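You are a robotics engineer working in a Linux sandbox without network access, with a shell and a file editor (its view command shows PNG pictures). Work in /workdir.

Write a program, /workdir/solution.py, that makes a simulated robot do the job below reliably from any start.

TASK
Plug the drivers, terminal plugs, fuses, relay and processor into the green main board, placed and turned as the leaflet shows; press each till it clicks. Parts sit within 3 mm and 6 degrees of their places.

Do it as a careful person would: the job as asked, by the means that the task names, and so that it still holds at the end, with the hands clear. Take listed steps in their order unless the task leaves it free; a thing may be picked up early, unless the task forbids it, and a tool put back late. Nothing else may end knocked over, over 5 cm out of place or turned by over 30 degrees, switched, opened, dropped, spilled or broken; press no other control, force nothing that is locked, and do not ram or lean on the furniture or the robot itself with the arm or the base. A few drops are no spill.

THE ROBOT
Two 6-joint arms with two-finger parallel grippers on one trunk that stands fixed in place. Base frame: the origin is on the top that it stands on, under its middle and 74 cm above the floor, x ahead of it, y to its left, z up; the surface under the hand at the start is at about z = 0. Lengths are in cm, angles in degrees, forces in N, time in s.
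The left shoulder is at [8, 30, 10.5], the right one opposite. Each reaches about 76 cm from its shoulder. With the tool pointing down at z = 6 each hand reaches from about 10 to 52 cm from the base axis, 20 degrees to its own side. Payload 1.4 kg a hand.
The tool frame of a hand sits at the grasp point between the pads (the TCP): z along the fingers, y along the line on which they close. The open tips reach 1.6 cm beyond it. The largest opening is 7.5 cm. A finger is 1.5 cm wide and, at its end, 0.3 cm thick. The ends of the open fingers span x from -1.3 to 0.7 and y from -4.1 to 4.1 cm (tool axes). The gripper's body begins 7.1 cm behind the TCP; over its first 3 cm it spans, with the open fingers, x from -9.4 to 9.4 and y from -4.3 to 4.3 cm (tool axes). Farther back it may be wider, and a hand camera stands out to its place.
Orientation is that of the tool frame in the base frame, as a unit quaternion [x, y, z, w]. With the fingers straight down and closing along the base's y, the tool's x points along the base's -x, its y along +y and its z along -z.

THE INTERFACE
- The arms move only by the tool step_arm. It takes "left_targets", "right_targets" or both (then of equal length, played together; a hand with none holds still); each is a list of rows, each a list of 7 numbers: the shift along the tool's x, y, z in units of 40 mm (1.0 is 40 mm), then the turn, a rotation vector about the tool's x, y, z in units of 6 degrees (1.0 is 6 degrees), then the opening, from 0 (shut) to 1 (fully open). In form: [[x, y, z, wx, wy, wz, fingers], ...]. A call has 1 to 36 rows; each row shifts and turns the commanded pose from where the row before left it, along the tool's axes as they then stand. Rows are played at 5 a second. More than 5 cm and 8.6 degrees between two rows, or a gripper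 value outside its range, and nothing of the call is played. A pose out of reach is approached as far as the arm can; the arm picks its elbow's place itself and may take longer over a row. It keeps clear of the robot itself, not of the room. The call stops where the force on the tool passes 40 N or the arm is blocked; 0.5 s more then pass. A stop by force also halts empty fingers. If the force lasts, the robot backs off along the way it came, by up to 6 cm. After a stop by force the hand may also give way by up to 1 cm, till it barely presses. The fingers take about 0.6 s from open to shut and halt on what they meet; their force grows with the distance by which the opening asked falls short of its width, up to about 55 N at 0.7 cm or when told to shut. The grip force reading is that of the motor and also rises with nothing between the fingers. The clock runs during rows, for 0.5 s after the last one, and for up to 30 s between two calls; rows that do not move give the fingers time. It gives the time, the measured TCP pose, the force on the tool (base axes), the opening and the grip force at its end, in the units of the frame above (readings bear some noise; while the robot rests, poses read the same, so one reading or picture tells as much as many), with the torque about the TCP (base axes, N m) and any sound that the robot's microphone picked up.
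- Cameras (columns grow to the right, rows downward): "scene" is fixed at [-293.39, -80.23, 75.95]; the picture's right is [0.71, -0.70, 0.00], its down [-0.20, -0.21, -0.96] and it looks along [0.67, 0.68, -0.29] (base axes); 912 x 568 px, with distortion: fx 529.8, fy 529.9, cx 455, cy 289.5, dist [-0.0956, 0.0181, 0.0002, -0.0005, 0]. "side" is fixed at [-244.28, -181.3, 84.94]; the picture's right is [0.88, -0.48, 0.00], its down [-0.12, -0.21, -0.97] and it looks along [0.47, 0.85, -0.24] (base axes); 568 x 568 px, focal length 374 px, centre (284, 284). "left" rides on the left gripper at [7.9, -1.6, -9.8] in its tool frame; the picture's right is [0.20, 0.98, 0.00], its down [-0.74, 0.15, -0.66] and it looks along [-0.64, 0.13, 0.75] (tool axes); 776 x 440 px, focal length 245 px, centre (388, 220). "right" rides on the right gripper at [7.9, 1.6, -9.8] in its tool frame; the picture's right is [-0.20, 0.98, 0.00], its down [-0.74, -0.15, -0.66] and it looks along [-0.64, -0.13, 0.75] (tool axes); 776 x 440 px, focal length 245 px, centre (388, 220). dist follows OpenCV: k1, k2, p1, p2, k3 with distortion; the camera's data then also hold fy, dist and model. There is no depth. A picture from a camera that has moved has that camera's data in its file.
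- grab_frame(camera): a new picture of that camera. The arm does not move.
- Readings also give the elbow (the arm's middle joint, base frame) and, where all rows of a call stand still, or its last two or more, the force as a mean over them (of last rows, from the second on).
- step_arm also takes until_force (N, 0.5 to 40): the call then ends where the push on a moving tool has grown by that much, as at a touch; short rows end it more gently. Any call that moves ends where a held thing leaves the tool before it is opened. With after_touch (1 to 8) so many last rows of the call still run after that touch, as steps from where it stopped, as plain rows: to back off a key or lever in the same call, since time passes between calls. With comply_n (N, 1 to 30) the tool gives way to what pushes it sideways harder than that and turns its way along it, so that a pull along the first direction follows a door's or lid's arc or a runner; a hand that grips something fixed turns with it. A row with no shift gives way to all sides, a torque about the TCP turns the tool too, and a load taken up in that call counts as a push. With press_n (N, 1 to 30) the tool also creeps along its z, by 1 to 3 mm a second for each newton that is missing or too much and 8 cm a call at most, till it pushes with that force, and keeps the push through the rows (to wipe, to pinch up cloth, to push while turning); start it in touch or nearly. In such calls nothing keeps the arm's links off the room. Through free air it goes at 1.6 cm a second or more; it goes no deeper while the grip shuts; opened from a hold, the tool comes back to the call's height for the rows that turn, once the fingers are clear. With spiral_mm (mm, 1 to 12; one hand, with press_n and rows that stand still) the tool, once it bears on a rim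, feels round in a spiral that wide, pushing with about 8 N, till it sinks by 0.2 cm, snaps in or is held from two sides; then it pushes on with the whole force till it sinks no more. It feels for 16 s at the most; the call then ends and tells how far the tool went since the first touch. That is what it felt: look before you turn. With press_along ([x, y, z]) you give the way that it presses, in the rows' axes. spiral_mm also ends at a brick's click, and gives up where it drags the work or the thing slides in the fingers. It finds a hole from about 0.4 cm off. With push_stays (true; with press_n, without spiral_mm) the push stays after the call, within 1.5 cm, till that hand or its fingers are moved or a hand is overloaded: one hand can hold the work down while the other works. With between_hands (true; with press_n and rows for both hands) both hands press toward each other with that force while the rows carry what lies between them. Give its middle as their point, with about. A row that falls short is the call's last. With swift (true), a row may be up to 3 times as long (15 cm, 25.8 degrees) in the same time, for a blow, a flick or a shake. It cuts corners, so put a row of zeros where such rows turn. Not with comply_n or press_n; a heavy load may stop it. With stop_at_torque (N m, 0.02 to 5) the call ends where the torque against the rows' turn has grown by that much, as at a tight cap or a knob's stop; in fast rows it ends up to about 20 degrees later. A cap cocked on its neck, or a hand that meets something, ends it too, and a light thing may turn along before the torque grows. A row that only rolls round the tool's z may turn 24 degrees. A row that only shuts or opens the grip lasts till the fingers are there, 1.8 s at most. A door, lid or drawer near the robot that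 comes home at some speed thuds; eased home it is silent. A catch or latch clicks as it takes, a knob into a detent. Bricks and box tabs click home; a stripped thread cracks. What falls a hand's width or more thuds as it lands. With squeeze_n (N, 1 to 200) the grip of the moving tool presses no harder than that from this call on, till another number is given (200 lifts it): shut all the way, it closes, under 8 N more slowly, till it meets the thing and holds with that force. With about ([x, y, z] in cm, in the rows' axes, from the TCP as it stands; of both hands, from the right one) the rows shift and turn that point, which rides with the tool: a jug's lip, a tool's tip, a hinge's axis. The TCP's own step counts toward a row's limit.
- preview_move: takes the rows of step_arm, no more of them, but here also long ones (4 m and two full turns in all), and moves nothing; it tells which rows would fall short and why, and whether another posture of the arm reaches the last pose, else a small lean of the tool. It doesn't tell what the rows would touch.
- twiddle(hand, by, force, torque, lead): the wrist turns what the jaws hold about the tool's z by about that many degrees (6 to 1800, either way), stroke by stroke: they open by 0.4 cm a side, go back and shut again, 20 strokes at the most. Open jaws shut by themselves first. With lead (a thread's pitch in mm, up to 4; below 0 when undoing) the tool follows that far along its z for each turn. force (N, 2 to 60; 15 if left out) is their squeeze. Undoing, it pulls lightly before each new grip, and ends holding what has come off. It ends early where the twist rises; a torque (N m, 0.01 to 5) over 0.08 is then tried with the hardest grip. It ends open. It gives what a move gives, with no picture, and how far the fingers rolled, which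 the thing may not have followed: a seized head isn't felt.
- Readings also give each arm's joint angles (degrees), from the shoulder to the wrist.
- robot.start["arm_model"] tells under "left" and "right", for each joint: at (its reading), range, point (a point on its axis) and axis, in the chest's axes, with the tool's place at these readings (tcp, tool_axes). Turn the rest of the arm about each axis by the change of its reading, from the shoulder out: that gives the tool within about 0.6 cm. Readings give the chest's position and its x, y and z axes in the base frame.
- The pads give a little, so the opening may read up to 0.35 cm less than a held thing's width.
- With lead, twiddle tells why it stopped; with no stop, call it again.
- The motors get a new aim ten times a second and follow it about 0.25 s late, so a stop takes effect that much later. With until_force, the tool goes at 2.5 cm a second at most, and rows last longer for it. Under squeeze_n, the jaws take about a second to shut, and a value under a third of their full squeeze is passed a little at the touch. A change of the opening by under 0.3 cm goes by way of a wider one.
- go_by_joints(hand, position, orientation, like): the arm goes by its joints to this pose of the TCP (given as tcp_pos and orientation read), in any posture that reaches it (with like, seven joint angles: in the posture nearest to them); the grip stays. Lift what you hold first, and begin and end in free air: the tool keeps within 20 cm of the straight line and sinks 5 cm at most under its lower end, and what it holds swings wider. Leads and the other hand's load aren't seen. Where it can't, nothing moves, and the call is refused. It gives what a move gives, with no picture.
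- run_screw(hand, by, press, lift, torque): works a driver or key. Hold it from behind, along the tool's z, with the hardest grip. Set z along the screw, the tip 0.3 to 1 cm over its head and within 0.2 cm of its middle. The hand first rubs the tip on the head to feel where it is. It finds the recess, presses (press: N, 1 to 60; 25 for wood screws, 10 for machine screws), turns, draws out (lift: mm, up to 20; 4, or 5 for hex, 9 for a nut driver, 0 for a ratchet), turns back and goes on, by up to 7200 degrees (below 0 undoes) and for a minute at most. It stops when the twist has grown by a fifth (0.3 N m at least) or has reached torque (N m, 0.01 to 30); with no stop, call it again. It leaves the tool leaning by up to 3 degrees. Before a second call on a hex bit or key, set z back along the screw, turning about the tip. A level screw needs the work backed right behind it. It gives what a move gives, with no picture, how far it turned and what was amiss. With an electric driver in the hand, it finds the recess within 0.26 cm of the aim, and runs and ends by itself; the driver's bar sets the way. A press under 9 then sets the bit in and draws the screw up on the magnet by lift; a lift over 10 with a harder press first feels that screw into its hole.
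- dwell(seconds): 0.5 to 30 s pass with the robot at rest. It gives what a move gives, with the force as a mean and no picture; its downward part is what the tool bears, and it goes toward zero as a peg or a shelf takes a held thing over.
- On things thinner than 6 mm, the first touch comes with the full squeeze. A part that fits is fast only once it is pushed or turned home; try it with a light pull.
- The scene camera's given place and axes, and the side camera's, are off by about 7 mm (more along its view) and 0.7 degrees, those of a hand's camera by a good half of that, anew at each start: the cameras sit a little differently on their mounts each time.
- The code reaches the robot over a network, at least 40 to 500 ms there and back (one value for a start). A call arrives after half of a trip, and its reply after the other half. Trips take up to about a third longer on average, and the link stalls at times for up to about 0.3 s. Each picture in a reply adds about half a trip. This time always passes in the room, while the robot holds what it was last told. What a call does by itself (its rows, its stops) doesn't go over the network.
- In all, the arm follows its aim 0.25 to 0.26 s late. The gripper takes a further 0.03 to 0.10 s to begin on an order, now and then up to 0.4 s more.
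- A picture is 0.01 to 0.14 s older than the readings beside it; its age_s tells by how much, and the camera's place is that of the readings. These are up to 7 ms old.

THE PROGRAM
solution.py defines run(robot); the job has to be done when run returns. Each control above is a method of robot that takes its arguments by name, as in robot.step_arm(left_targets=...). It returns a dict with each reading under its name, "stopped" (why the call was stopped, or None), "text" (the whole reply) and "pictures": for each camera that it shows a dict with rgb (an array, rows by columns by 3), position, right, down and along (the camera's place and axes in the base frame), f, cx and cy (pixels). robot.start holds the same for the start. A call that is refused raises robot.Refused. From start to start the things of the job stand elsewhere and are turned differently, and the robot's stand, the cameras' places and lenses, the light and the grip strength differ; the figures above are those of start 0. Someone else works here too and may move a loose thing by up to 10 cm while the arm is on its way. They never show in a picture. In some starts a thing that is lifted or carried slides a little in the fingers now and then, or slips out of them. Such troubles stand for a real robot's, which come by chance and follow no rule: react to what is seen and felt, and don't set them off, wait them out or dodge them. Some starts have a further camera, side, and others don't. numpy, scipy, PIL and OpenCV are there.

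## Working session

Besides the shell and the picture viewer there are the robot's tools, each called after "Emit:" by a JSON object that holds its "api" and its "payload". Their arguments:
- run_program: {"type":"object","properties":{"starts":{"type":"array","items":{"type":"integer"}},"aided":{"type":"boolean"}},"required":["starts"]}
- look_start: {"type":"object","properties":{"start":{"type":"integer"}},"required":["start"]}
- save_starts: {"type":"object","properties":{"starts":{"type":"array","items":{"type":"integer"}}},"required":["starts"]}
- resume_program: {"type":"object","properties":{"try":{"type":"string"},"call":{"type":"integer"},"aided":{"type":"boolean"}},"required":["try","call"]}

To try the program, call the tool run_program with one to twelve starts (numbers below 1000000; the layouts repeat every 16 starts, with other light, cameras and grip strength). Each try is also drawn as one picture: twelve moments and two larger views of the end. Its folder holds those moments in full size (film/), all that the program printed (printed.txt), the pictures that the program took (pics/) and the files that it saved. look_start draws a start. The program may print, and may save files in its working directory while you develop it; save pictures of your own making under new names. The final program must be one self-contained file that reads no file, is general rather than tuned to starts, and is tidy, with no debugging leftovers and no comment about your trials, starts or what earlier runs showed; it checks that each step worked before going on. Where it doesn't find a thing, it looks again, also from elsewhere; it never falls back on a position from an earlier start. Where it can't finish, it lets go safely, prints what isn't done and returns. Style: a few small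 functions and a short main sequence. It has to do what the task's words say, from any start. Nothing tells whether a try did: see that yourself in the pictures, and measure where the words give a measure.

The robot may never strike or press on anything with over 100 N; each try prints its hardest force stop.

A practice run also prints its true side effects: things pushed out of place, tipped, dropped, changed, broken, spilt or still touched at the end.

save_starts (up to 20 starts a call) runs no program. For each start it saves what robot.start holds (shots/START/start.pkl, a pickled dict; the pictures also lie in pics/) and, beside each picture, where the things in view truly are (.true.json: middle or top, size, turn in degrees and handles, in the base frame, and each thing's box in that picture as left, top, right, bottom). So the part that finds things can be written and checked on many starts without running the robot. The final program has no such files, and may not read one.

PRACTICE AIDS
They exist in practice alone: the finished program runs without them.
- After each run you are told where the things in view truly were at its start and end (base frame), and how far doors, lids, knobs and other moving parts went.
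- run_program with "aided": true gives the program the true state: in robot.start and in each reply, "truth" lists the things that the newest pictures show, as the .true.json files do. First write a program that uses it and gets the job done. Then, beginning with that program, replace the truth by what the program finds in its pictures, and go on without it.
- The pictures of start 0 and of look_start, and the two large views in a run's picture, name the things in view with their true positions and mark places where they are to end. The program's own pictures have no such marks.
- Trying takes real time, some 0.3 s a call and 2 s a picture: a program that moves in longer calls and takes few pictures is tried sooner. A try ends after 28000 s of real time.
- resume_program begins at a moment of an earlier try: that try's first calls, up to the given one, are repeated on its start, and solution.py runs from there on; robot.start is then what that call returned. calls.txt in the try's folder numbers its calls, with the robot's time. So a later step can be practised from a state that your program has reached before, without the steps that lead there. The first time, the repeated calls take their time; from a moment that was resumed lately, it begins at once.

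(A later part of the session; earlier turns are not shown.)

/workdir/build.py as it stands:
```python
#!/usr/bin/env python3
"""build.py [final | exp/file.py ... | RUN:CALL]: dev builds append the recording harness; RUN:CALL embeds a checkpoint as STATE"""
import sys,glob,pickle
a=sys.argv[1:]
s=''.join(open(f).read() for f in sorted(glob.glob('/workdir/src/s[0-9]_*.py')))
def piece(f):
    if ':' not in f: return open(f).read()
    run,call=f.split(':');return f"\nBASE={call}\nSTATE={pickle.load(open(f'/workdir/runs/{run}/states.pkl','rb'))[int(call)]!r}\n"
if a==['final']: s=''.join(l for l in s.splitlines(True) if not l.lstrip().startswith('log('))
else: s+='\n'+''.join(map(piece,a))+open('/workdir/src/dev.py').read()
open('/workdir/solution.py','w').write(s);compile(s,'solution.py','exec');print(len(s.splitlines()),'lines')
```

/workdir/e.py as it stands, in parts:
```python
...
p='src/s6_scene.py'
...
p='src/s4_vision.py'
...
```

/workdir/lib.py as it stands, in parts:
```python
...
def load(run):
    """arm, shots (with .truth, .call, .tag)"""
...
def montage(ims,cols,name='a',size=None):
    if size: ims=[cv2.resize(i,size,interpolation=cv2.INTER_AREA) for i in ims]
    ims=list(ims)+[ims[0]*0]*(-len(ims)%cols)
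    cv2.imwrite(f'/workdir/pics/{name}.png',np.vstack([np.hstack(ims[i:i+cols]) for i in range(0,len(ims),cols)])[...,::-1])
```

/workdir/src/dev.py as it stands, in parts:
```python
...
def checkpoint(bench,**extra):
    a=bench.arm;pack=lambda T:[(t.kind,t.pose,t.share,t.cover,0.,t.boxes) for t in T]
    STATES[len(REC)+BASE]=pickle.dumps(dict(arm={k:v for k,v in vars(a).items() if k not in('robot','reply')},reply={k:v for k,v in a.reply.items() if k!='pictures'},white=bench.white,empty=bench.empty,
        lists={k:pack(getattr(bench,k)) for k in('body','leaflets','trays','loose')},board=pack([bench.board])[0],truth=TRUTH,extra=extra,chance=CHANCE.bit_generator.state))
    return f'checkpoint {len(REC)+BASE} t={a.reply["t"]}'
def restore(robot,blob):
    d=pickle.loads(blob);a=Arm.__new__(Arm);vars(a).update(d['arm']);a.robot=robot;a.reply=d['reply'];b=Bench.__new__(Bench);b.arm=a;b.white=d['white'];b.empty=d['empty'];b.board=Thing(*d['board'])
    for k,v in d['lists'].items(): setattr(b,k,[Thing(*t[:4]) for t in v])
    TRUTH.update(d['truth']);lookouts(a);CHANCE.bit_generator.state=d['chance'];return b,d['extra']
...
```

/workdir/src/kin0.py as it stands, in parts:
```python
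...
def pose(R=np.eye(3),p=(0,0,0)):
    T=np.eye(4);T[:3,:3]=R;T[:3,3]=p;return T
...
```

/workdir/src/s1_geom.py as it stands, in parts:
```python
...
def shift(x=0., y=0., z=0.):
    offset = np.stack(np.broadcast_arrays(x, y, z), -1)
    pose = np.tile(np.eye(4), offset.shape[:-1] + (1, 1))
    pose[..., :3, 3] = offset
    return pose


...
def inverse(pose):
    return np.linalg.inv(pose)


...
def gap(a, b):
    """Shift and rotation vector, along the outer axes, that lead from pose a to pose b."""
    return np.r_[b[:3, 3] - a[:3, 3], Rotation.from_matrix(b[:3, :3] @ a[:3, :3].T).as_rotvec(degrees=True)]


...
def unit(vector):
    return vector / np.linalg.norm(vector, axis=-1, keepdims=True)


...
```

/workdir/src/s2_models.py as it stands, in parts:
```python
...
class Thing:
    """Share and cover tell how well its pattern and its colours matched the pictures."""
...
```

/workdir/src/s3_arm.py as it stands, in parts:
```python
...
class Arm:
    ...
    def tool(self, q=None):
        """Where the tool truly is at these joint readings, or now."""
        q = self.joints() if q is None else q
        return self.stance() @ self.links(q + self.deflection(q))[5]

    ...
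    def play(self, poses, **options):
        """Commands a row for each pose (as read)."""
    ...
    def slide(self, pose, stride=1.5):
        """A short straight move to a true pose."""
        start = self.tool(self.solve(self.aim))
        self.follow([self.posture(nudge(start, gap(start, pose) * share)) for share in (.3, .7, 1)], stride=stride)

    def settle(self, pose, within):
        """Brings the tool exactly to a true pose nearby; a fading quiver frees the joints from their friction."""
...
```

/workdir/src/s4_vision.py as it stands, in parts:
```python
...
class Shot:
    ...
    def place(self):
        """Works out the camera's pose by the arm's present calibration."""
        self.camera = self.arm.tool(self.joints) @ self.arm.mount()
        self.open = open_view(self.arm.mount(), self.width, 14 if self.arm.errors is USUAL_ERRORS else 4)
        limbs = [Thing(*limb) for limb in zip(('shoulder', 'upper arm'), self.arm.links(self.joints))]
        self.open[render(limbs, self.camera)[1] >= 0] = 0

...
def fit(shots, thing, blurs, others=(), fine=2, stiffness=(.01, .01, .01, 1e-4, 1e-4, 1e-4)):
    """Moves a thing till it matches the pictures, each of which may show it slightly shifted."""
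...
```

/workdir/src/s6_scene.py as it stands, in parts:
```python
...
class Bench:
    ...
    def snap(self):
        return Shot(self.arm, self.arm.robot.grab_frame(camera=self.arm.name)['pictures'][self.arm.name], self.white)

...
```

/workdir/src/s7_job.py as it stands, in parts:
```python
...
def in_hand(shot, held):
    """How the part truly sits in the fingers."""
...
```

```bash
cd /workdir && for s in 2 3; do echo == $s; grep -v -e stock -e calibrate -e '] grip' runs/012_start$s/log.txt | cut -c1-250; done; tail -12 runs/012_start9/log.txt | head -4
```

```text
== 2
[27] leaflet 0.36 [  60.5   -4.     0.    -0.    -0.  -136. ]
[37] leaflet 0.38 [  60.5   -4.     0.    -0.    -0.  -136. ]
[37] checkpoint 37 t=80.8
[43] last look [-0.1   0.01  0.01  0.19  0.34  0.2 ] plug at [34.03 39.74  1.3 ] r 30 up [-0.   -0.01  1.  ] yaw -110 sh 0.93 cv 0.59 | d [-0.18 -0.03  0.  ] tilt 0/0 dyaw 1
[45] at grip [ 0.1   0.01 -0.03 -0.09  0.06 -0.09]
[46] width 2.13 [ 0.05  0.01 -0.1  -0.09  0.06 -0.09]
[48] in hand [-0.18  0.03  0.09  0.09 -1.19  0.01] 0.9 free [-0.26  0.02  0.2   0.69 -0.98  0.43] 0.9
[50] in hand [ 0.08  0.01 -0.08  0.11  0.35 -0.09] 0.83 free [ 0.11 -0.11 -0.15  2.73  0.12  1.23] 0.83
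[50] line up [0.21 0.11 2.85 0.31 0.01 0.1 ] 0.72 [-0.04  0.03 -0.02  0.26  0.37 -0.12] plug at [46.07 18.67  6.04] r 42 up [-0.    0.01  1.  ] yaw -136 sh 0.83 cv 0.44 | d [0.03 0.04 0.04] tilt 0/1 dyaw 0
[54] in hand [ 0.07  0.01 -0.09  0.09  0.1  -0.06] 0.82 free [ 0.04  0.01 -0.07  0.27  0.22 -0.51] 0.77
[54] line up [ 0.   -0.    1.05 -0.22 -0.05 -0.32] 0.71 [-0.02  0.04  0.    0.03  0.09 -0.01] plug at [46.15 18.89  4.24] r 42 up [ 0. -0.  1.] yaw -137 sh 0.82 cv 0.44 | d [ 0.01  0.06 -0.06] tilt 0/1 dyaw 1
[54] checkpoint 54 t=140.7
[55] down 0.2 [ 0.01 -0.05  0.8   0.05  0.17 -0.24] [1.6, -0.8, 0.8] 2.13
[56] down 0.4 [ 0.05 -0.05  0.73  0.05  0.17 -0.24] [1.2, -0.7, 1.4] 2.13
[57] down 0.6 [ 0.06 -0.04  0.66  0.05  0.17 -0.24] [3.6, -0.7, 2.2] 2.13
[58] down 0.8 [ 0.05 -0.02  0.62  0.05  0.17 -0.24] [-1.5, 1.0, 0.7] 2.13
[59] down 1.0 [ 0.09 -0.04  0.62  0.11  0.02 -0.25] [3.9, -1.4, 3.2] 2.13
[60] down 1.2 [ 0.06 -0.06  0.55  0.12  0.02 -0.25] [0.9, 0.2, 3.3] 2.13
[61] down 1.4 [ 0.05 -0.02  0.55 -0.06 -0.4  -0.21] [4.5, -0.8, 4.7] 2.13
[62] down 1.6 [ 0.04 -0.03  0.51 -0.12 -0.25 -0.2 ] [4.4, -0.8, 5.7] 2.13
[63] down 1.8 [ 0.05 -0.02  0.4  -0.06 -0.4  -0.21] [5.5, -2.0, 6.4] 2.13
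[64] down 2.0 [ 0.05 -0.03  0.37 -0.06 -0.4  -0.21] [6.0, -2.1, 6.3] 2.13
[65] down 2.2 [ 0.05 -0.03  0.29 -0.06 -0.4  -0.21] [8.3, -3.3, 8.8] 2.13
[66] down 2.4 [ 0.04 -0.04  0.26 -0.06 -0.4  -0.21] [7.7, -2.7, 8.3] 2.13
[67] SAYS heard: snap
[67] down 2.6 [ 0.05 -0.04 -0.06  0.01 -0.55 -0.21] [6.4, -2.4, 8.5] 2.13
[68] down 2.8 [ 0.05 -0.04 -0.08  0.01 -0.55 -0.21] [8.5, -3.3, 9.8] 2.13
[69] down 3.0 [ 0.05 -0.04 -0.09 -0.14 -0.61 -0.21] [7.0, -2.9, 10.2] 2.13
[70] down 3.2 [ 0.05  0.03 -0.16 -0.16 -0.97 -0.25] [-0.6, 0.5, 9.0] 2.13
[71] down 3.4 [ 0.03  0.   -0.15 -0.16 -0.97 -0.21] [1.5, -0.8, 9.4] 2.13
[72] down 3.6 [ 0.02 -0.01 -0.14 -0.33 -1.4  -0.26] [5.6, -2.1, 10.9] 2.13
[73] down 3.8 [ 0.01 -0.04 -0.15 -0.33 -1.39 -0.36] [2.2, -0.4, 11.0] 2.13
[74] down 4.0 [ 0.03  0.03 -0.17 -0.34 -1.4  -0.26] [2.6, -1.5, 11.0] 2.13
[75] down 4.2 [-0.01 -0.07 -0.19 -0.33 -1.39 -0.36] [2.6, -0.1, 14.2] 2.13
[76] down 4.4 [-0.01 -0.08 -0.19 -0.33 -1.4  -0.36] [3.7, -2.1, 13.1] 2.13
[77] down 4.6 [ 0.04 -0.02 -0.2  -0.38 -1.5  -0.26] [6.5, -1.8, 14.2] 2.13
[78] down 4.8 [ 0.04 -0.02 -0.21 -0.27 -1.54 -0.26] [5.8, -2.5, 15.4] 2.13
[79] in hand [-0.17  0.03  0.01  0.13 -2.24 -0.06] 0.65 free [ -0.63   0.01  -0.25   0.11 -16.35   0.54] 0.69
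[79] plug at [46.15 18.89  3.19] r 42 up [0. 0. 1.] yaw -136 sh 0.00 cv 0.00 | d [ 0.01  0.06 -0.01] tilt 0/1 dyaw 1
[83] plug at [46.15 18.89  3.19] r 42 up [0. 0. 1.] yaw -136 sh 0.00 cv 0.00 | d [ 0.01  0.06 -0.01] tilt 0/1 dyaw 1
[83] checkpoint 83 t=163.6
[89] last look [ 0.03  0.06 -0.01 -0.32 -0.19 -0.75] red driver at [50.51 13.78  1.22] r 47 up [-0.01  0.    1.  ] yaw 143 sh 0.70 cv 0.62 | d [0.1  0.17 0.02] tilt 0/0 dyaw -0
[92] at grip [ 0.1   0.02  0.05 -0.09  0.04 -0.11]
[93] width 1.98 [ 0.22 -0.03  0.25 -0.14 -0.12 -0.02]
[95] in hand [-0.15  0.01  0.12  0.12 -2.61 -0.49] 0.66 free [ -0.28   0.14  -0.05  -4.5  -12.17  -3.14] 0.38
[97] in hand [ 0.12 -0.01 -0.11  0.04  1.71 -0.3 ] 0.78 free [ 0.2  -0.02 -0.18  0.05  2.97 -0.67] 0.78
[97] line up [-0.31  0.54  2.32 -0.72  0.31 -0.65] 0.62 [-0.15  0.15  0.06  0.07  0.36  0.05] red driver at [39.84 19.54  5.44] r 35 up [-0.01 -0.01  1.  ] yaw -137 sh 0.78 cv 0.42 | d [ 0.   -0.01  0.14] tilt 1/2 dyaw 0
[101] in hand [ 0.12 -0.01 -0.14 -0.02  1.04 -0.25] 0.64 free [ 0.21 -0.01 -0.23 -0.19  2.28 -0.64] 0.63
[101] line up [-0.17  0.04  1.28  0.68  0.36  0.02] 0.63 [-0.16  0.09  0.03  0.06  0.32 -0.1 ] red driver at [39.37 19.83  4.4 ] r 35 up [-0.01  0.01  1.  ] yaw -136 sh 0.64 cv 0.42 | d [-0.07  0.07  0.2 ] tilt 1/1 dyaw 0
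[105] in hand [ 0.13 -0.01 -0.16  0.02  0.92 -0.27] 0.6 free [ 1.23 -0.2  -1.04 -0.22 13.48 -4.26] 0.17
[105] line up [ 0.01  0.05  1.16  0.2  -0.17  0.16] 0.63 [-0.17  0.09  0.06  0.06  0.31 -0.12] red driver at [39.26 19.7   4.29] r 35 up [0. 0. 1.] yaw -136 sh 0.60 cv 0.42 | d [-0.08  0.04  0.09] tilt 0/2 dyaw 1
[109] in hand [ 0.12 -0.01 -0.16 -0.04  0.66 -0.17] 0.6 free [ 0.26 -0.06 -0.38  0.69  1.49 -0.34] 0.55
[109] line up [ 0.01 -0.08  1.26  0.35 -0.1  -0.09] 0.63 [-0.14  0.11  0.05  0.06  0.32 -0.04] red driver at [39.17 19.8   4.39] r 35 up [0.   0.01 1.  ] yaw -136 sh 0.60 cv 0.42 | d [-0.07  0.04  0.19] tilt 0/2 dyaw -0
[113] in hand [ 0.12 -0.01 -0.16 -0.04  0.7  -0.15] 0.61 free [ 0.81 -0.41 -0.71  7.76  7.85  0.9 ] 0.38
[113] line up [ 0.01 -0.03  1.13  0.1  -0.06 -0.01] 0.63 [-0.13  0.09  0.08  0.06  0.26 -0.12] red driver at [39.2  19.76  4.26] r 35 up [0. 0. 1.] yaw -136 sh 0.61 cv 0.42 | d [-0.03  0.    0.06] tilt 0/2 dyaw -0
[113] checkpoint 113 t=223.9
[114] down 0.2 [ 0.01  0.03  1.08  0.03 -0.14  0.  ] [7.1, -2.8, 1.3] 1.96
[115] down 0.4 [-0.01  0.04  0.98 -0.02 -0.    0.12] [0.5, -0.9, 0.3] 1.96
[116] down 0.6 [ 0.01  0.07  0.85 -0.02 -0.    0.12] [3.6, -1.7, 2.5] 1.96
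[117] down 0.8 [-0.02  0.07  0.78 -0.26 -0.28  0.16] [3.8, -1.5, 2.8] 1.96
[118] down 1.0 [-0.01  0.1   0.71 -0.26 -0.28  0.16] [5.3, -2.4, 5.1] 1.96
[119] down 1.2 [-0.04  0.06  0.71 -0.12 -0.21  0.01] [0.2, -0.4, 3.5] 1.96
[120] down 1.4 [-0.02  0.08  0.7  -0.2  -0.43  0.15] [2.4, -0.9, 5.0] 1.96
[121] down 1.6 [-0.02  0.05  0.65 -0.33 -0.75  0.13] [-0.7, 0.0, 5.6] 1.96
[122] down 1.8 [-0.04  0.03  0.6  -0.26 -0.9   0.11] [2.4, -1.3, 6.5] 1.96
[123] down 2.0 [ 0.    0.05  0.58 -0.38 -0.85  0.02] [4.5, -1.8, 7.8] 1.96
[124] down 2.2 [ 0.03  0.07  0.56 -0.32 -0.99  0.  ] [4.3, -2.9, 8.5] 1.96
[125] down 2.4 [ 0.    0.03  0.54 -0.36 -1.1  -0.  ] [2.9, -1.4, 8.9] 1.96
[126] down 2.6 [-0.    0.07  0.5  -0.45 -1.31 -0.01] [3.2, -2.0, 9.9] 1.96
[127] down 2.8 [-0.01  0.05  0.49 -0.34 -1.35 -0.03] [2.4, -1.8, 9.1] 1.96
[128] down 3.0 [ 0.02  0.12  0.49 -0.42 -1.58  0.11] [6.7, -3.7, 10.4] 1.96
[129] down 3.2 [ 0.02  0.07  0.42 -0.32 -1.6  -0.05] [2.5, -2.3, 10.9] 1.96
[130] down 3.4 [ 0.03  0.06  0.33 -0.22 -1.64 -0.16] [2.0, -1.0, 10.9] 1.96
[131] SAYS heard: snap
[131] down 3.6 [ 0.03  0.08  0.03 -0.27 -1.75 -0.17] [1.9, -1.6, 10.9] 1.96
[132] down 3.8 [ 0.01  0.03  0.01 -0.37 -1.7  -0.16] [-1.9, -0.9, 11.0] 1.96
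[133] down 4.0 [ 0.03  0.07  0.01 -0.27 -1.75 -0.17] [3.0, -2.0, 13.7] 1.96
[134] down 4.2 [ 0.    0.05  0.   -0.35 -1.96 -0.18] [3.1, -1.8, 13.1] 1.96
[135] down 4.4 [ 0.01  0.06 -0.01 -0.35 -1.96 -0.18] [1.6, -1.1, 14.0] 1.96
[136] down 4.6 [ 0.01  0.06 -0.01 -0.35 -1.96 -0.18] [1.1, -1.3, 14.6] 1.96
[137] down 4.8 [ 0.    0.05 -0.01 -0.29 -2.11 -0.2 ] [2.7, -3.1, 16.7] 1.96
[138] in hand [ 0.12 -0.   -0.08 -0.05  1.56 -0.01] 0.64 free [ 0.23 -0.04 -0.18  0.26  3.13  0.01] 0.59
[138] red driver at [39.23 19.74  3.12] r 35 up [0. 0. 1.] yaw -136 sh 0.00 cv 0.00 | d [-0.   -0.02 -0.08] tilt 0/1 dyaw 1
[142] red driver at [39.23 19.74  3.12] r 35 up [0. 0. 1.] yaw -136 sh 0.00 cv 0.00 | d [-0.   -0.02 -0.08] tilt 0/1 dyaw 1
== 3
[27] leaflet 0.35 [  56.5    7.     0.    -0.    -0.  -134. ]
[37] leaflet 0.38 [  57.    7.    0.   -0.   -0. -134.]
[37] checkpoint 37 t=102.4
[43] last look [-0.17  0.04  0.03 -0.07 -0.57  0.66] plug at [17.8   8.53  2.33] r 25 up [-0.01  0.01  1.  ] yaw -148 sh 0.93 cv 0.31 | d [-0.26 -0.03  0.03] tilt 1/5 dyaw 0
[45] at grip [-0.08  0.09  0.03  0.07  0.02 -0.29]
[46] width 1.29 [ 0.    0.02  0.04 -0.03  0.02 -0.13]
[48] in hand [-0.02  0.04 -0.03  0.1  -2.62  0.04] 0.82 free [-0.09  0.02 -0.02  1.08 -3.8  -0.11] 0.83
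[50] in hand [ 0.1   0.03 -0.09  0.09  0.45  0.02] 0.72 free [ 1.17  0.31 -0.69 -7.5  12.16 -3.81] 0.58
[50] line up [-0.17  0.02  2.77 -0.16  0.16 -0.14] 0.57 [-0.01  0.08  0.01  0.2   0.15  0.05] plug at [25.31 28.35  5.96] r 19 up [-0. -0.  1.] yaw 134 sh 0.72 cv 0.17 | d [-0.14  0.15  0.16] tilt 0/3 dyaw -0
[54] in hand [ 0.05  0.03 -0.08  0.08 -0.2  -0.  ] 0.8 free [ 0.33  0.03 -0.21 -0.06  2.93 -1.3 ] 0.78
[54] line up [ 0.13  0.02  1.17  0.07  0.57 -0.28] 0.56 [-0.01  0.05  0.01  0.21  0.21  0.1 ] plug at [25.09 28.57  4.37] r 19 up [-0.01  0.    1.  ] yaw 134 sh 0.80 cv 0.23 | d [-0.15  0.08  0.17] tilt 1/3 dyaw -0
[56] in hand [ 0.1   0.02 -0.09  0.08  0.35 -0.  ] 0.73 free [ 0.23  0.02 -0.16  0.25  1.73 -0.75] 0.72
[56] line up [ 0.08 -0.05  1.25 -0.1  -0.65  0.  ] 0.56 [-0.01 -0.01  0.01  0.17  0.21 -0.02] plug at [25.19 28.57  4.45] r 19 up [ 0.01 -0.    1.  ] yaw 134 sh 0.73 cv 0.22 | d [-0.15  0.07  0.15] tilt 1/2 dyaw 0
[58] in hand [ 0.15  0.02 -0.12  0.07  1.   -0.01] 0.69 free [ 0.37  0.05 -0.23 -0.5   3.31 -1.17] 0.67
[58] line up [ 0.07 -0.01  1.25 -0.04 -0.7  -0.24] 0.56 [-0.01  0.01  0.02  0.18  0.22  0.05] plug at [25.18 28.53  4.44] r 19 up [ 0.01 -0.    1.  ] yaw 134 sh 0.69 cv 0.20 | d [-0.17  0.03  0.14] tilt 1/2 dyaw -0
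[62] in hand [ 0.08  0.02 -0.09  0.08 -0.03 -0.  ] 0.76 free [ 0.19  0.06 -0.17 -0.48  1.12 -1.23] 0.76
[62] line up [ 0.07  0.01  1.13 -0.1   0.84 -0.18] 0.56 [ 0.01  0.    0.01  0.18  0.2  -0.  ] plug at [25.13 28.54  4.32] r 19 up [-0.01 -0.    1.  ] yaw 134 sh 0.76 cv 0.20 | d [-0.12  0.05  0.12] tilt 1/3 dyaw -0
[66] in hand [ 0.14  0.02 -0.11  0.06  0.85  0.01] 0.66 free [ 0.47  0.04 -0.28 -0.67  4.6  -1.04] 0.66
[66] line up [-0.   -0.01  1.24  0.09 -1.01 -0.14] 0.56 [-0.01  0.03 -0.    0.18  0.19  0.06] plug at [25.23 28.47  4.43] r 19 up [0.02 0.   1.  ] yaw 134 sh 0.66 cv 0.22 | d [-0.12 -0.03  0.13] tilt 1/2 dyaw -0
[66] checkpoint 66 t=197.1
[67] down 0.2 [-0.   -0.03  1.11  0.74  0.82 -0.11] [1.1, -0.8, 0.5] 1.28
[68] down 0.4 [ 0.04 -0.07  1.    0.65  0.62 -0.12] [0.0, -0.4, 1.1] 1.28
[69] down 0.6 [ 0.03  0.06  0.91  0.72  0.72 -0.01] [-2.6, 0.8, 2.5] 1.28
[70] down 0.8 [ 0.01  0.04  0.85  0.86  0.77 -0.02] [1.3, -0.4, 2.8] 1.28
[71] down 1.0 [-0.01  0.05  0.8   0.86  0.77 -0.02] [0.8, -0.2, 3.7] 1.28
[72] down 1.2 [-0.03  0.05  0.76  0.84  0.78 -0.12] [1.0, -1.4, 5.8] 1.28
[73] down 1.4 [-0.01  0.08  0.69  0.87  0.77 -0.02] [-0.2, 0.1, 6.2] 1.28
[74] down 1.6 [-0.05  0.03  0.6   1.08  0.82 -0.3 ] [1.7, -1.2, 6.6] 1.28
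[75] down 1.8 [-0.09  0.02  0.53  1.03  0.72 -0.31] [4.9, -3.2, 9.5] 1.28
[76] down 2.0 [-0.08  0.07  0.5   1.1   0.81 -0.19] [2.6, -1.6, 9.5] 1.28
[77] down 2.2 [-0.09  0.03  0.5   1.18  0.77 -0.32] [1.3, -1.0, 7.2] 1.28
[78] down 2.4 [-0.01  0.08  0.43  1.33  0.83 -0.32] [1.0, -1.1, 9.8] 1.28
[79] SAYS heard: snap
[79] down 2.6 [-0.04  0.08  0.26  1.34  0.86 -0.37] [2.1, -1.4, 8.5] 1.28
[80] down 2.8 [-0.03  0.05  0.15  1.32  0.83 -0.32] [3.3, -2.4, 11.9] 1.28
[81] down 3.0 [-0.    0.04  0.12  1.37  0.72 -0.5 ] [3.6, -1.6, 14.1] 1.28
[82] down 3.2 [ 0.01  0.03  0.11  1.37  0.72 -0.5 ] [2.8, -1.8, 15.3] 1.28
[83] down 3.4 [ 0.01  0.02  0.09  1.45  0.68 -0.62] [3.7, -2.8, 15.8] 1.28
[84] down 3.6 [ 0.03  0.03  0.09  1.56  0.87 -0.5 ] [5.0, -4.9, 17.8] 1.28
[85] down 3.8 [ 0.03  0.02  0.07  1.57  0.9  -0.55] [3.7, -6.2, 18.9] 1.28
[86] down 4.0 [-0.05  0.07  0.03  1.6   1.01 -0.64] [4.7, -6.1, 20.8] 1.28
[87] down 4.2 [-0.08  0.07  0.01  1.88  1.15 -0.81] [5.5, -6.4, 20.7] 1.28
[88] down 4.4 [-0.14  0.07 -0.04  2.06  1.34 -0.96] [4.9, -6.9, 22.0] 1.28
[89] down 4.6 [-0.15  0.07 -0.05  2.06  1.34 -0.96] [5.8, -5.9, 23.7] 1.28
[90] down 4.8 [-0.15  0.06 -0.07  2.21  1.42 -1.01] [5.6, -7.8, 25.6] 1.28
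[91] in hand [ 0.12  0.02 -0.09  0.07  0.82 -0.01] 0.84 free [ 0.28 -0.2  -0.2   4.64  2.3   0.65] 0.84
[91] plug at [25.2  28.49  3.19] r 19 up [0. 0. 1.] yaw 134 sh 0.00 cv 0.00 | d [-0.04 -0.01 -0.01] tilt 0/1 dyaw 1
[95] plug at [25.2  28.49  3.19] r 19 up [0. 0. 1.] yaw 134 sh 0.00 cv 0.00 | d [-0.04 -0.01 -0.01] tilt 0/0 dyaw 1
[95] checkpoint 95 t=232.4
[101] last look [-0.24 -0.   -0.01  0.56 -0.69  0.62] red driver at [51.53 30.54  1.22] r 46 up [ 0.02 -0.    1.  ] yaw 46 sh 0.63 cv 0.59 | d [-0.01 -0.21  0.02] tilt 1/0 dyaw 1
[103] at grip [ 0.08 -0.09  0.01 -0.01 -0.09 -0.06]
[104] width 1.96 [ 0.1  -0.11 -0.03 -0.02 -0.09 -0.06]
[106] in hand [-0.14  0.03  0.07  0.09 -2.04 -0.26] 0.64 free [-0.21  0.06  0.08 -0.72 -3.99 -0.99] 0.65
[108] in hand [ 0.07  0.01 -0.08  0.11  0.31 -0.02] 0.68 free [ 0.24 -0.09 -0.31  1.89  1.37  0.53] 0.66
[108] line up [-0.22  0.34  2.76  0.52 -0.1  -0.86] 0.74 [ 0.06  0.12 -0.06 -0.02 -0.17  0.26] red driver at [25.92 35.02  5.88] r 21 up [0.   0.01 1.  ] yaw 133 sh 0.68 cv 0.39 | d [0.   0.01 0.08] tilt 1/3 dyaw -1
[111] in hand [ 0.07  0.02 -0.08 -0.01 -0.25  0.01] 0.57 free [ 0.28  0.27 -0.19 -9.04  3.45 -5.35] 0.44
[111] line up [ 0.13  0.01  1.2  -0.57 -0.1   0.01] 0.73 [ 0.1   0.08 -0.07 -0.06 -0.13  0.09] red driver at [25.89 35.48  4.33] r 21 up [ 0.   -0.01  1.  ] yaw 134 sh 0.57 cv 0.40 | d [-0.02 -0.02  0.13] tilt 1/2 dyaw -1
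[115] in hand [ 0.07  0.02 -0.09  0.01 -0.31 -0.02] 0.54 free [ 0.56  0.   -0.46 -2.07  6.71 -2.59] 0.45
[115] line up [-0.06 -0.02  1.2   0.1   0.16 -0.03] 0.74 [ 0.11  0.06 -0.06 -0.03 -0.11  0.01] red driver at [26.05 35.38  4.32] r 21 up [-0.  0.  1.] yaw 134 sh 0.54 cv 0.40 | d [-0.06 -0.02  0.12] tilt 0/3 dyaw -1
[119] in hand [ 0.06  0.02 -0.09 -0.01 -0.37 -0.01] 0.55 free [ 0.29  0.29 -0.26 -9.8   2.48 -5.83] 0.43
[119] line up [ 0.03  0.11  1.24 -0.16  0.03 -0.12] 0.74 [ 0.12  0.04 -0.06 -0.01 -0.12  0.01] red driver at [25.89 35.35  4.36] r 21 up [-0. -0.  1.] yaw 134 sh 0.55 cv 0.39 | d [-0.02 -0.05  0.06] tilt 0/3 dyaw -0
[123] in hand [ 0.07  0.01 -0.1   0.   -0.37 -0.03] 0.54 free [ 0.42  0.21 -0.34 -7.94  4.65 -5.4 ] 0.39
[123] line up [-0.04  0.09  1.12  0.09 -0.08 -0.07] 0.74 [ 0.11  0.1  -0.05 -0.01 -0.09  0.11] red driver at [25.96 35.32  4.25] r 21 up [0. 0. 1.] yaw 134 sh 0.54 cv 0.40 | d [ 0.05 -0.09 -0.05] tilt 0/3 dyaw -0
[127] in hand [ 0.07  0.02 -0.1   0.   -0.46 -0.04] 0.57 free [ 0.3   0.28 -0.23 -9.38  3.35 -5.82] 0.43
[127] line up [-0.04 -0.09  1.3  -0.3   0.1   0.01] 0.73 [ 0.13  0.1  -0.05  0.   -0.1   0.05] red driver at [26.07 35.44  4.42] r 21 up [-0.   -0.01  1.  ] yaw 134 sh 0.57 cv 0.40 | d [-0.03 -0.06  0.12] tilt 0/2 dyaw -1
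[128] checkpoint 128 t=315.4
[129] down 0.2 [ 0.09 -0.01  1.16  0.16  0.   -0.16] [0.7, 0.5, 1.1] 1.96
[130] down 0.4 [ 0.08  0.04  0.91  0.31 -0.06 -0.16] [2.4, 0.1, 2.8] 1.96
[131] down 0.6 [ 0.06  0.09  0.83  0.31 -0.06 -0.05] [0.9, -1.3, 3.8] 1.96
[132] down 0.8 [ 0.09 -0.    0.75  0.25 -0.21 -0.16] [0.5, 1.5, 3.2] 1.96
[133] down 1.0 [ 0.08  0.03  0.71  0.25 -0.21 -0.16] [0.9, -0.1, 4.8] 1.96
[134] down 1.2 [ 0.09 -0.01  0.7   0.43 -0.39 -0.15] [1.3, 0.2, 6.4] 1.96
[135] down 1.4 [ 0.08 -0.    0.69  0.43 -0.39 -0.15] [-0.2, 0.0, 7.2] 1.96
[136] down 1.6 [ 0.05  0.08  0.66  0.43 -0.38 -0.05] [-2.2, -1.6, 7.5] 1.96
[137] down 1.8 [ 0.02  0.06  0.54  0.33 -0.42 -0.05] [-0.3, -0.5, 8.9] 1.96
[138] down 2.0 [ 0.07 -0.    0.45  0.33 -0.42 -0.16] [-0.5, -0.1, 9.7] 1.96
[139] SAYS heard: snap
[139] down 2.2 [ 0.06 -0.04  0.17  0.33 -0.42 -0.27] [-2.7, 0.3, 12.0] 1.96
[140] down 2.4 [ 0.01  0.06  0.17  0.34 -0.42 -0.16] [0.3, -0.9, 12.3] 1.96
[141] down 2.6 [ 0.03  0.01  0.16  0.23 -0.46 -0.17] [0.7, 0.4, 15.1] 1.96
[142] down 2.8 [ 0.06 -0.06  0.15  0.41 -0.64 -0.31] [0.2, 1.3, 20.0] 1.96
[143] down 3.0 [ 0.03 -0.01  0.14  0.39 -0.89 -0.16] [1.2, 0.6, 17.4] 1.96
[144] down 3.2 [ 0.04 -0.02  0.14  0.39 -0.89 -0.31] [-0.3, 0.4, 18.3] 1.96
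[145] down 3.4 [ 0.03  0.05  0.14  0.39 -0.89 -0.16] [2.1, 0.3, 20.7] 1.96
[146] down 3.6 [ 0.04 -0.04  0.11  0.35 -0.78 -0.27] [-2.0, 0.6, 22.3] 1.96
[147] down 3.8 [ 0.03 -0.01  0.09  0.35 -0.78 -0.27] [-1.0, 0.9, 24.5] 1.96
[148] down 4.0 [-0.05 -0.07 -0.05  0.27 -0.57 -0.42] [1.6, 2.1, 26.4] 1.96
[149] down 4.2 [-0.06 -0.   -0.09  0.24 -0.46 -0.31] [0.2, 0.5, 26.8] 1.96
[150] down 4.4 [-0.16 -0.01 -0.2   0.2  -0.35 -0.31] [-1.3, -0.3, 28.3] 1.96
[151] down 4.6 [-0.19 -0.06 -0.22  0.2  -0.35 -0.42] [-0.5, 0.0, 30.7] 1.96
[152] down 4.8 [-0.19 -0.03 -0.23  0.09 -0.39 -0.28] [-1.4, 0.5, 30.4] 1.96
[153] in hand [ 0.14 -0.   -0.08 -0.09  1.21  0.04] 0.4 free [ 0.81  0.02 -0.4  -3.64 13.94 -2.6 ] 0.39
[153] red driver at [25.99 35.41  3.12] r 21 up [0. 0. 1.] yaw 134 sh 0.00 cv 0.00 | d [-0.02  0.   -0.08] tilt 0/2 dyaw 0
[157] red driver at [25.99 35.41  3.12] r 21 up [0. 0. 1.] yaw 134 sh 0.00 cv 0.00 | d [-0.02  0.   -0.08] tilt 0/1 dyaw 0
[43] grip 1.2 [ 0.  15.   0.   0.   0.3  0.   1.1] tilt 15.0 [-21.  23. 100.  55. 105. -75.]
[45] last look [ 0.03 -0.18 -0.    0.09  0.02 -0.01] plug at [ 34.22 -50.45   2.29] r 35 up [0. 0. 1.] yaw 57 sh -0.54 cv -0.65 | d [ 0.05 -0.13 -0.01] tilt 0/0 dyaw -0
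[45] Traceback (most recent call last):
  File "solution.py", line 1243, in run
```

```bash
cd /workdir
ls runs/012_start3/pics | grep png | tr '\n' ' '; cat > t.py <<'EOF'
from lib import *
ims=[]
for run,calls in (('012_start2',(43,48,54,79,83,89,95,113,138,142)),('012_start3',(43,48,66,91,95,101,106,127,153,157))):
    arm,S=load(run)
    for s in S:
        if s.call in calls: ims.append(cv2.resize(s.rgb[140:290,308:468][::-1,::-1],None,fx=2,fy=2,interpolation=cv2.INTER_CUBIC))
montage([np.uint8(255*(i/255)**.65) for i in ims],5)
EOF
python3 t.py
```

```text
000_left.png 000_right.png 000_scene.png 000_side.png 006_left.png 009_left.png 011_left.png 015_left.png 018_left.png 020_left.png 023_left.png 026_left.png 029_left.png 031_left.png 035_left.png 038_left.png 041_left.png 044_left.png 046_left.png 049_left.png 052_left.png 055_left.png 057_left.png 060_left.png 066_left.png 068_left.png 073_left.png 075_left.png 078_left.png 082_left.png 087_left.png 115_left.png 119_left.png 122_left.png 124_left.png 127_left.png 132_left.png 135_left.png 138_left.png 143_left.png 147_left.png 152_left.png 156_left.png 184_left.png 188_left.png 
```

View /workdir/pics/a.png

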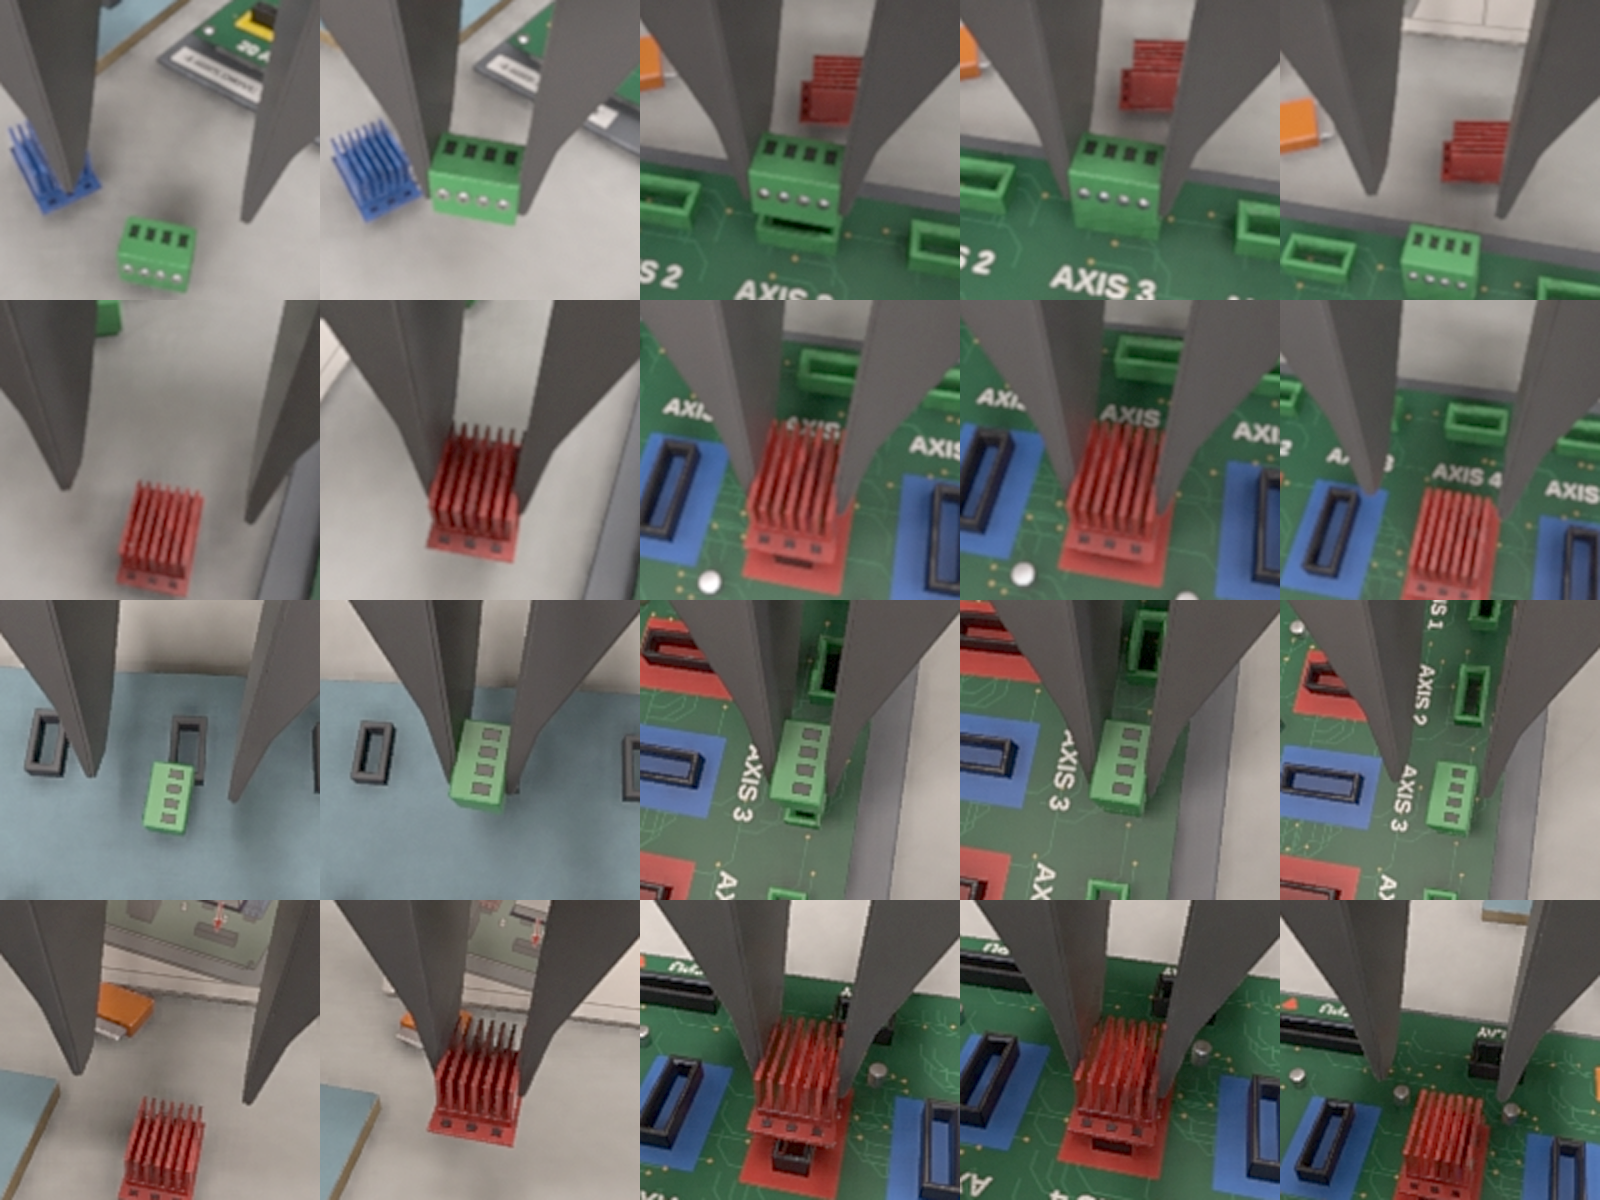

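```bash
cd /workdir && cat > exp/cap.py <<'EOF'


def run(robot):
    bench,X=restore(robot,STATE);arm=bench.arm;held=Thing(*X['held']);place=X['place']
    def where():
        shot=bench.snap();board=fit([shot],bench.board,(3,2,1,.6,.6),[replace(held,pose=arm.tool(shot.joints)@held.pose)],fine=1)
        return board,gap(place,inverse(board.pose)@arm.tool(shot.joints)@held.pose)
    board,off=where()
    for dx,dy in ((.3,0),(0,.3),(-.22,0),(0,-.22),(.15,0),(0,.15),(-.1,0),(0,-.1),(0,0)):
        seated=board.pose@place@shift(dx,dy)@inverse(held.pose)
        arm.settle(shift(z=1.1)@seated,.06);board,off=where();top=arm.aim
        arm.play([shift(z=-d)@top for d in np.arange(.25,1.3,.25)]);a=where()[1];f=arm.reply[arm.name+'_ft_force'][2]
        arm.play([shift(z=-d)@top for d in np.arange(1.5,4.1,.5)]);snap='snap' in arm.reply['text'];b=where()[1]
        print(dx,dy,off[:3],a[:3],f,b[:3],arm.reply[arm.name+'_ft_force'][2],'read',gap(seated,arm.tool())[2].round(2),snap)
        if snap: break
        arm.play([shift(z=-d)@top for d in (3,2,1,0,-.3)])
    for d in (3,2,1,0,-1,-2,-3,-4):
        arm.play([shift(z=-d)@top]);print(d,where()[1][2].round(2),gap(seated,arm.tool())[2].round(2),arm.reply[arm.name+'_ft_force'][2],'snap' in arm.reply['text'])
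EOF
./build.py exp/cap.py 012_start2:54
```

```text
1238 lines
```

Emit:
{"api": "resume_program", "payload": {"try": "012_start2", "call": 54, "aided": true}}

```text
start 2: the program ran to its end; ended at 188 s after 43 calls; force stops 0; side effects: controller terminal4 is still touched; picture: runs/013_start2/film.png
truly, at the start (base frame, cm): green main board middle [41.0, 21.5, 1.4], turned -136.0 degrees; motor driver middle [50.9, 13.6, 1.2], turned 143.0 degrees; motor driver middle [64.5, 19.1, 1.2], turned 67.0 degrees; motor driver middle [73.9, 29.6, 1.2], turned 25.0 degrees; motor driver middle [51.9, 48.3, 2.2], turned 155.0 degrees; motor driver middle [39.2, 43.1, 1.2], turned 113.0 degrees; terminal plug middle [45.5, 0.4, 1.3], turned -145.0 degrees; terminal plug middle [49.1, 2.8, 1.3], turned -20.0 degrees; terminal plug middle [34.6, 39.7, 1.3], turned -110.0 degrees; plug-in fuse middle [70.9, 40.3, 0.4], turned -32.0 degrees; plug-in fuse middle [58.3, 19.1, 0.4], turned -20.0 degrees; processor module middle [29.2, 33.9, 1.0], turned 100.0 degrees; drive unit parts board middle [59.2, 38.2, 1.0], turned -134.0 degrees; drive unit parts board middle [28.0, -2.0, 1.0], turned -134.0 degrees; drive unit leaflet middle [60.4, -4.1, 13.3], turned -136.0 degrees
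truly, at the end (base frame, cm): green main board middle [41.0, 21.5, 1.4], turned -136.0 degrees; motor driver middle [50.9, 13.6, 1.2], turned 143.0 degrees; motor driver middle [64.5, 19.1, 1.2], turned 67.0 degrees; motor driver middle [73.9, 29.6, 1.2], turned 25.0 degrees; terminal plug middle [45.5, 0.4, 1.3], turned -145.0 degrees; terminal plug middle [49.1, 2.8, 1.3], turned -20.0 degrees; terminal plug middle [46.7, 18.8, 8.2], turned -137.0 degrees; terminal plug middle [27.9, -0.2, 2.3], turned 136.0 degrees; plug-in fuse middle [70.9, 40.3, 0.4], turned -32.0 degrees; plug-in fuse middle [58.3, 19.1, 0.4], turned -20.0 degrees; drive unit parts board middle [59.2, 38.2, 1.0], turned -134.0 degrees; drive unit leaflet middle [60.4, -4.1, 13.3], turned -136.0 degrees; drive unit parts board middle [28.0, -2.0, 1.0], turned -134.0 degrees; brown mailer back wall middle [52.6, 18.4, -33.8], turned to -0.0 degrees (shut 90.0, open 0.0); brown mailer middle [46.5, 12.2, -33.8], turned -45.0 degrees; brown mailer left outer wall middle [37.7, 21.0, -33.8], turned to -0.0 degrees (shut 90.0, open 0.0)
truly, parts that move: brown mailer left inner wall turns from 90 (shut) to 0 (open) degrees: 0 at the start, 0 to 0 on the way, 0 at the end; brown mailer left outer wall turns from 90 (shut) to 0 (open) degrees: -0 at the start, -0 to -0 on the way, -0 at the end; brown mailer back wall turns from 90 (shut) to 0 (open) degrees: -0 at the start, -0 to -0 on the way, -0 at the end; brown mailer lid turns from 90 (shut) to 0 (open) degrees: -0 at the start, -0 to -0 on the way, -0 at the end
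0.3 0 [0.32 0.15 1.27] [0.34 0.1  0.66] 5.0 [0.32 0.09 0.65] 14.6 read 0.4 False
0 0.3 [-0.1   0.35  1.12] [-0.13  0.42  0.66] 4.9 [-0.15  0.41  0.64] 13.8 read 0.41 False
-0.22 0 [-0.12 -0.08  0.98] [-0.1   0.12  0.5 ] 4.2 [-0.04  0.13 -0.06] 10.3 read -0.24 True
3 -0.06 -0.17 1.9 False
2 -0.07 -0.14 -0.2 False
1 -0.02 -0.01 -5.0 False
0 -0.02 0.05 -6.4 False
-1 0.12 0.27 -10.6 False
-2 1.94 2.0 -3.9 False
-3 3.72 3.75 -4.1 False
-4 4.91 4.94 -0.1 False
real 62 s, cpu 10 s
```

```bash
cd /workdir && cat > exp/cap.py <<'EOF'


def run(robot):
    bench,X=restore(robot,STATE);arm=bench.arm;held=Thing(*X['held']);place=X['place']
    def where():
        shot=bench.snap();board=fit([shot],bench.board,(3,2,1,.6,.6),[replace(held,pose=arm.tool(shot.joints)@held.pose)],fine=1)
        return board,gap(place,inverse(board.pose)@arm.tool(shot.joints)@held.pose)
    board,off=where()
    for i in range(12):
        dx,dy=.28*np.cos(i//2*1.1),.28*np.sin(i//2*1.1)
        seated=board.pose@place@shift(dx,dy)@inverse(held.pose)
        arm.slide(shift(z=1.3)@seated);arm.settle(shift(z=1.1)@seated,.1);t=arm.reply['t'];top=arm.aim;L=[]
        arm.play([shift(z=-d)@top for d in (.3,.6,.9)]);board,off=where();L.append(off[:3]);top=arm.aim
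        if i%2:
            arm.play([shift(r*np.cos(a),r*np.sin(a))@top for r,a in zip(np.r_[np.linspace(.3,1.1,21),.7,.3,0],np.arange(24)*.9)]);L.append(where()[1][:3])
        else:
            for _ in range(4):
                if off[2]<.55: break
                e=board.pose[:2,:2]@off[:2];p=-e-.5*unit(e);s=np.array([-p[1],p[0]])*.5
                arm.play([shift(*(p*k+s*w))@top for k,w in((.3,0),(.6,1),(.8,-1),(1,1),(1,-1),(1,0))]);board,off=where();L.append(off[:3]);top=shift(*-e)@top
        top=arm.aim;arm.play([shift(z=-d)@top for d in np.arange(.5,3.1,.5)]);snap='snap' in arm.reply['text']
        print('spiral' if i%2 else 'slide',*L,snap,round(arm.reply['t']-t),'board',gap(bench.board.pose,board.pose)[:2])
        arm.play([shift(z=-d)@top for d in (2,1,0,-1,-2,-3,-4)])
        held=in_hand(bench.snap(),held) if 0 else held
    print(gap(held.pose,in_hand(bench.snap(),held).pose))
EOF
./build.py exp/cap.py 012_start2:54
```

```text
1245 lines
```

Emit:
{"api": "resume_program", "payload": {"try": "012_start2", "call": 54, "aided": true}}

```text
start 2: the program ran to its end; ended at 352 s after 131 calls; force stops 0; side effects: controller terminal4 is still touched; picture: runs/014_start2/film.png
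truly, at the start (base frame, cm): green main board middle [41.0, 21.5, 1.4], turned -136.0 degrees; motor driver middle [50.9, 13.6, 1.2], turned 143.0 degrees; motor driver middle [64.5, 19.1, 1.2], turned 67.0 degrees; motor driver middle [73.9, 29.6, 1.2], turned 25.0 degrees; motor driver middle [51.9, 48.3, 2.2], turned 155.0 degrees; motor driver middle [39.2, 43.1, 1.2], turned 113.0 degrees; terminal plug middle [45.5, 0.4, 1.3], turned -145.0 degrees; terminal plug middle [49.1, 2.8, 1.3], turned -20.0 degrees; terminal plug middle [34.6, 39.7, 1.3], turned -110.0 degrees; plug-in fuse middle [70.9, 40.3, 0.4], turned -32.0 degrees; plug-in fuse middle [58.3, 19.1, 0.4], turned -20.0 degrees; processor module middle [29.2, 33.9, 1.0], turned 100.0 degrees; drive unit parts board middle [59.2, 38.2, 1.0], turned -134.0 degrees; drive unit parts board middle [28.0, -2.0, 1.0], turned -134.0 degrees; drive unit leaflet middle [60.4, -4.1, 13.3], turned -136.0 degrees
truly, at the end (base frame, cm): green main board middle [41.0, 21.5, 1.4], turned -136.0 degrees; motor driver middle [50.9, 13.6, 1.2], turned 143.0 degrees; motor driver middle [64.5, 19.1, 1.2], turned 67.0 degrees; motor driver middle [73.9, 29.6, 1.2], turned 25.0 degrees; terminal plug middle [45.5, 0.4, 1.3], turned -145.0 degrees; terminal plug middle [49.1, 2.8, 1.3], turned -20.0 degrees; terminal plug middle [46.3, 18.9, 6.6], turned -137.0 degrees; terminal plug middle [27.9, -0.2, 2.3], turned 136.0 degrees; plug-in fuse middle [70.9, 40.3, 0.4], turned -32.0 degrees; plug-in fuse middle [58.3, 19.1, 0.4], turned -20.0 degrees; drive unit parts board middle [59.2, 38.2, 1.0], turned -134.0 degrees; drive unit leaflet middle [60.4, -4.1, 13.3], turned -136.0 degrees; drive unit parts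 board middle [28.0, -2.0, 1.0], turned -134.0 degrees; brown mailer back wall middle [52.6, 18.4, -33.8], turned to -0.0 degrees (shut 90.0, open 0.0); brown mailer middle [46.5, 12.2, -33.8], turned -45.0 degrees; brown mailer left outer wall middle [37.7, 21.0, -33.8], turned to -0.0 degrees (shut 90.0, open 0.0)
truly, parts that move: brown mailer back wall turns from 90 (shut) to 0 (open) degrees: -0 at the start, -0 to -0 on the way, -0 at the end; brown mailer left outer wall turns from 90 (shut) to 0 (open) degrees: -0 at the start, -0 to -0 on the way, -0 at the end
slide [0.29 0.11 0.66] [0.05 0.13 0.53] True 6 board [0.07 0.16]
spiral [0.04 0.13 0.55] [0.04 0.13 0.56] True 10 board [0.02 0.1 ]
slide [0.08 0.13 0.56] [0.07 0.13 0.53] True 6 board [0.03 0.17]
spiral [-0.07  0.13  0.59] [-0.1   0.13  0.55] True 9 board [ 0.02 -0.01]
slide [-0.06  0.13  0.54] True 4 board [ 0.04 -0.  ]
spiral [-0.13  0.38  0.66] [-0.09  0.13  0.53] True 9 board [0.02 0.02]
slide [-0.36  0.02  0.66] [-0.15  0.13  0.57] [-0.15  0.13  0.57] [-0.14  0.13  0.57] [-0.12  0.13  0.58] True 13 board [-0.2  -0.03]
spiral [-0.06 -0.14  0.65] [-0.11  0.13  0.53] True 9 board [0.01 0.04]
slide [-0.21 -0.13  0.83] [0.09 0.13 0.64] [0.03 0.13 0.65] [0.03 0.13 0.61] [0.02 0.13 0.6 ] True 13 board [-0.09  0.23]
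spiral [-0.26 -0.28  0.66] [-0.13  0.13  0.53] True 10 board [0.01 0.01]
slide [ 0.31 -0.06  0.66] [0.01 0.13 0.54] True 6 board [0.07 0.15]
spiral [ 0.03 -0.1   0.66] [0.02 0.13 0.58] True 10 board [ 0.01 -0.01]
[ 0.08 -0.02 -0.08  0.05  0.57 -0.13]
real 230 s, cpu 17 s
```

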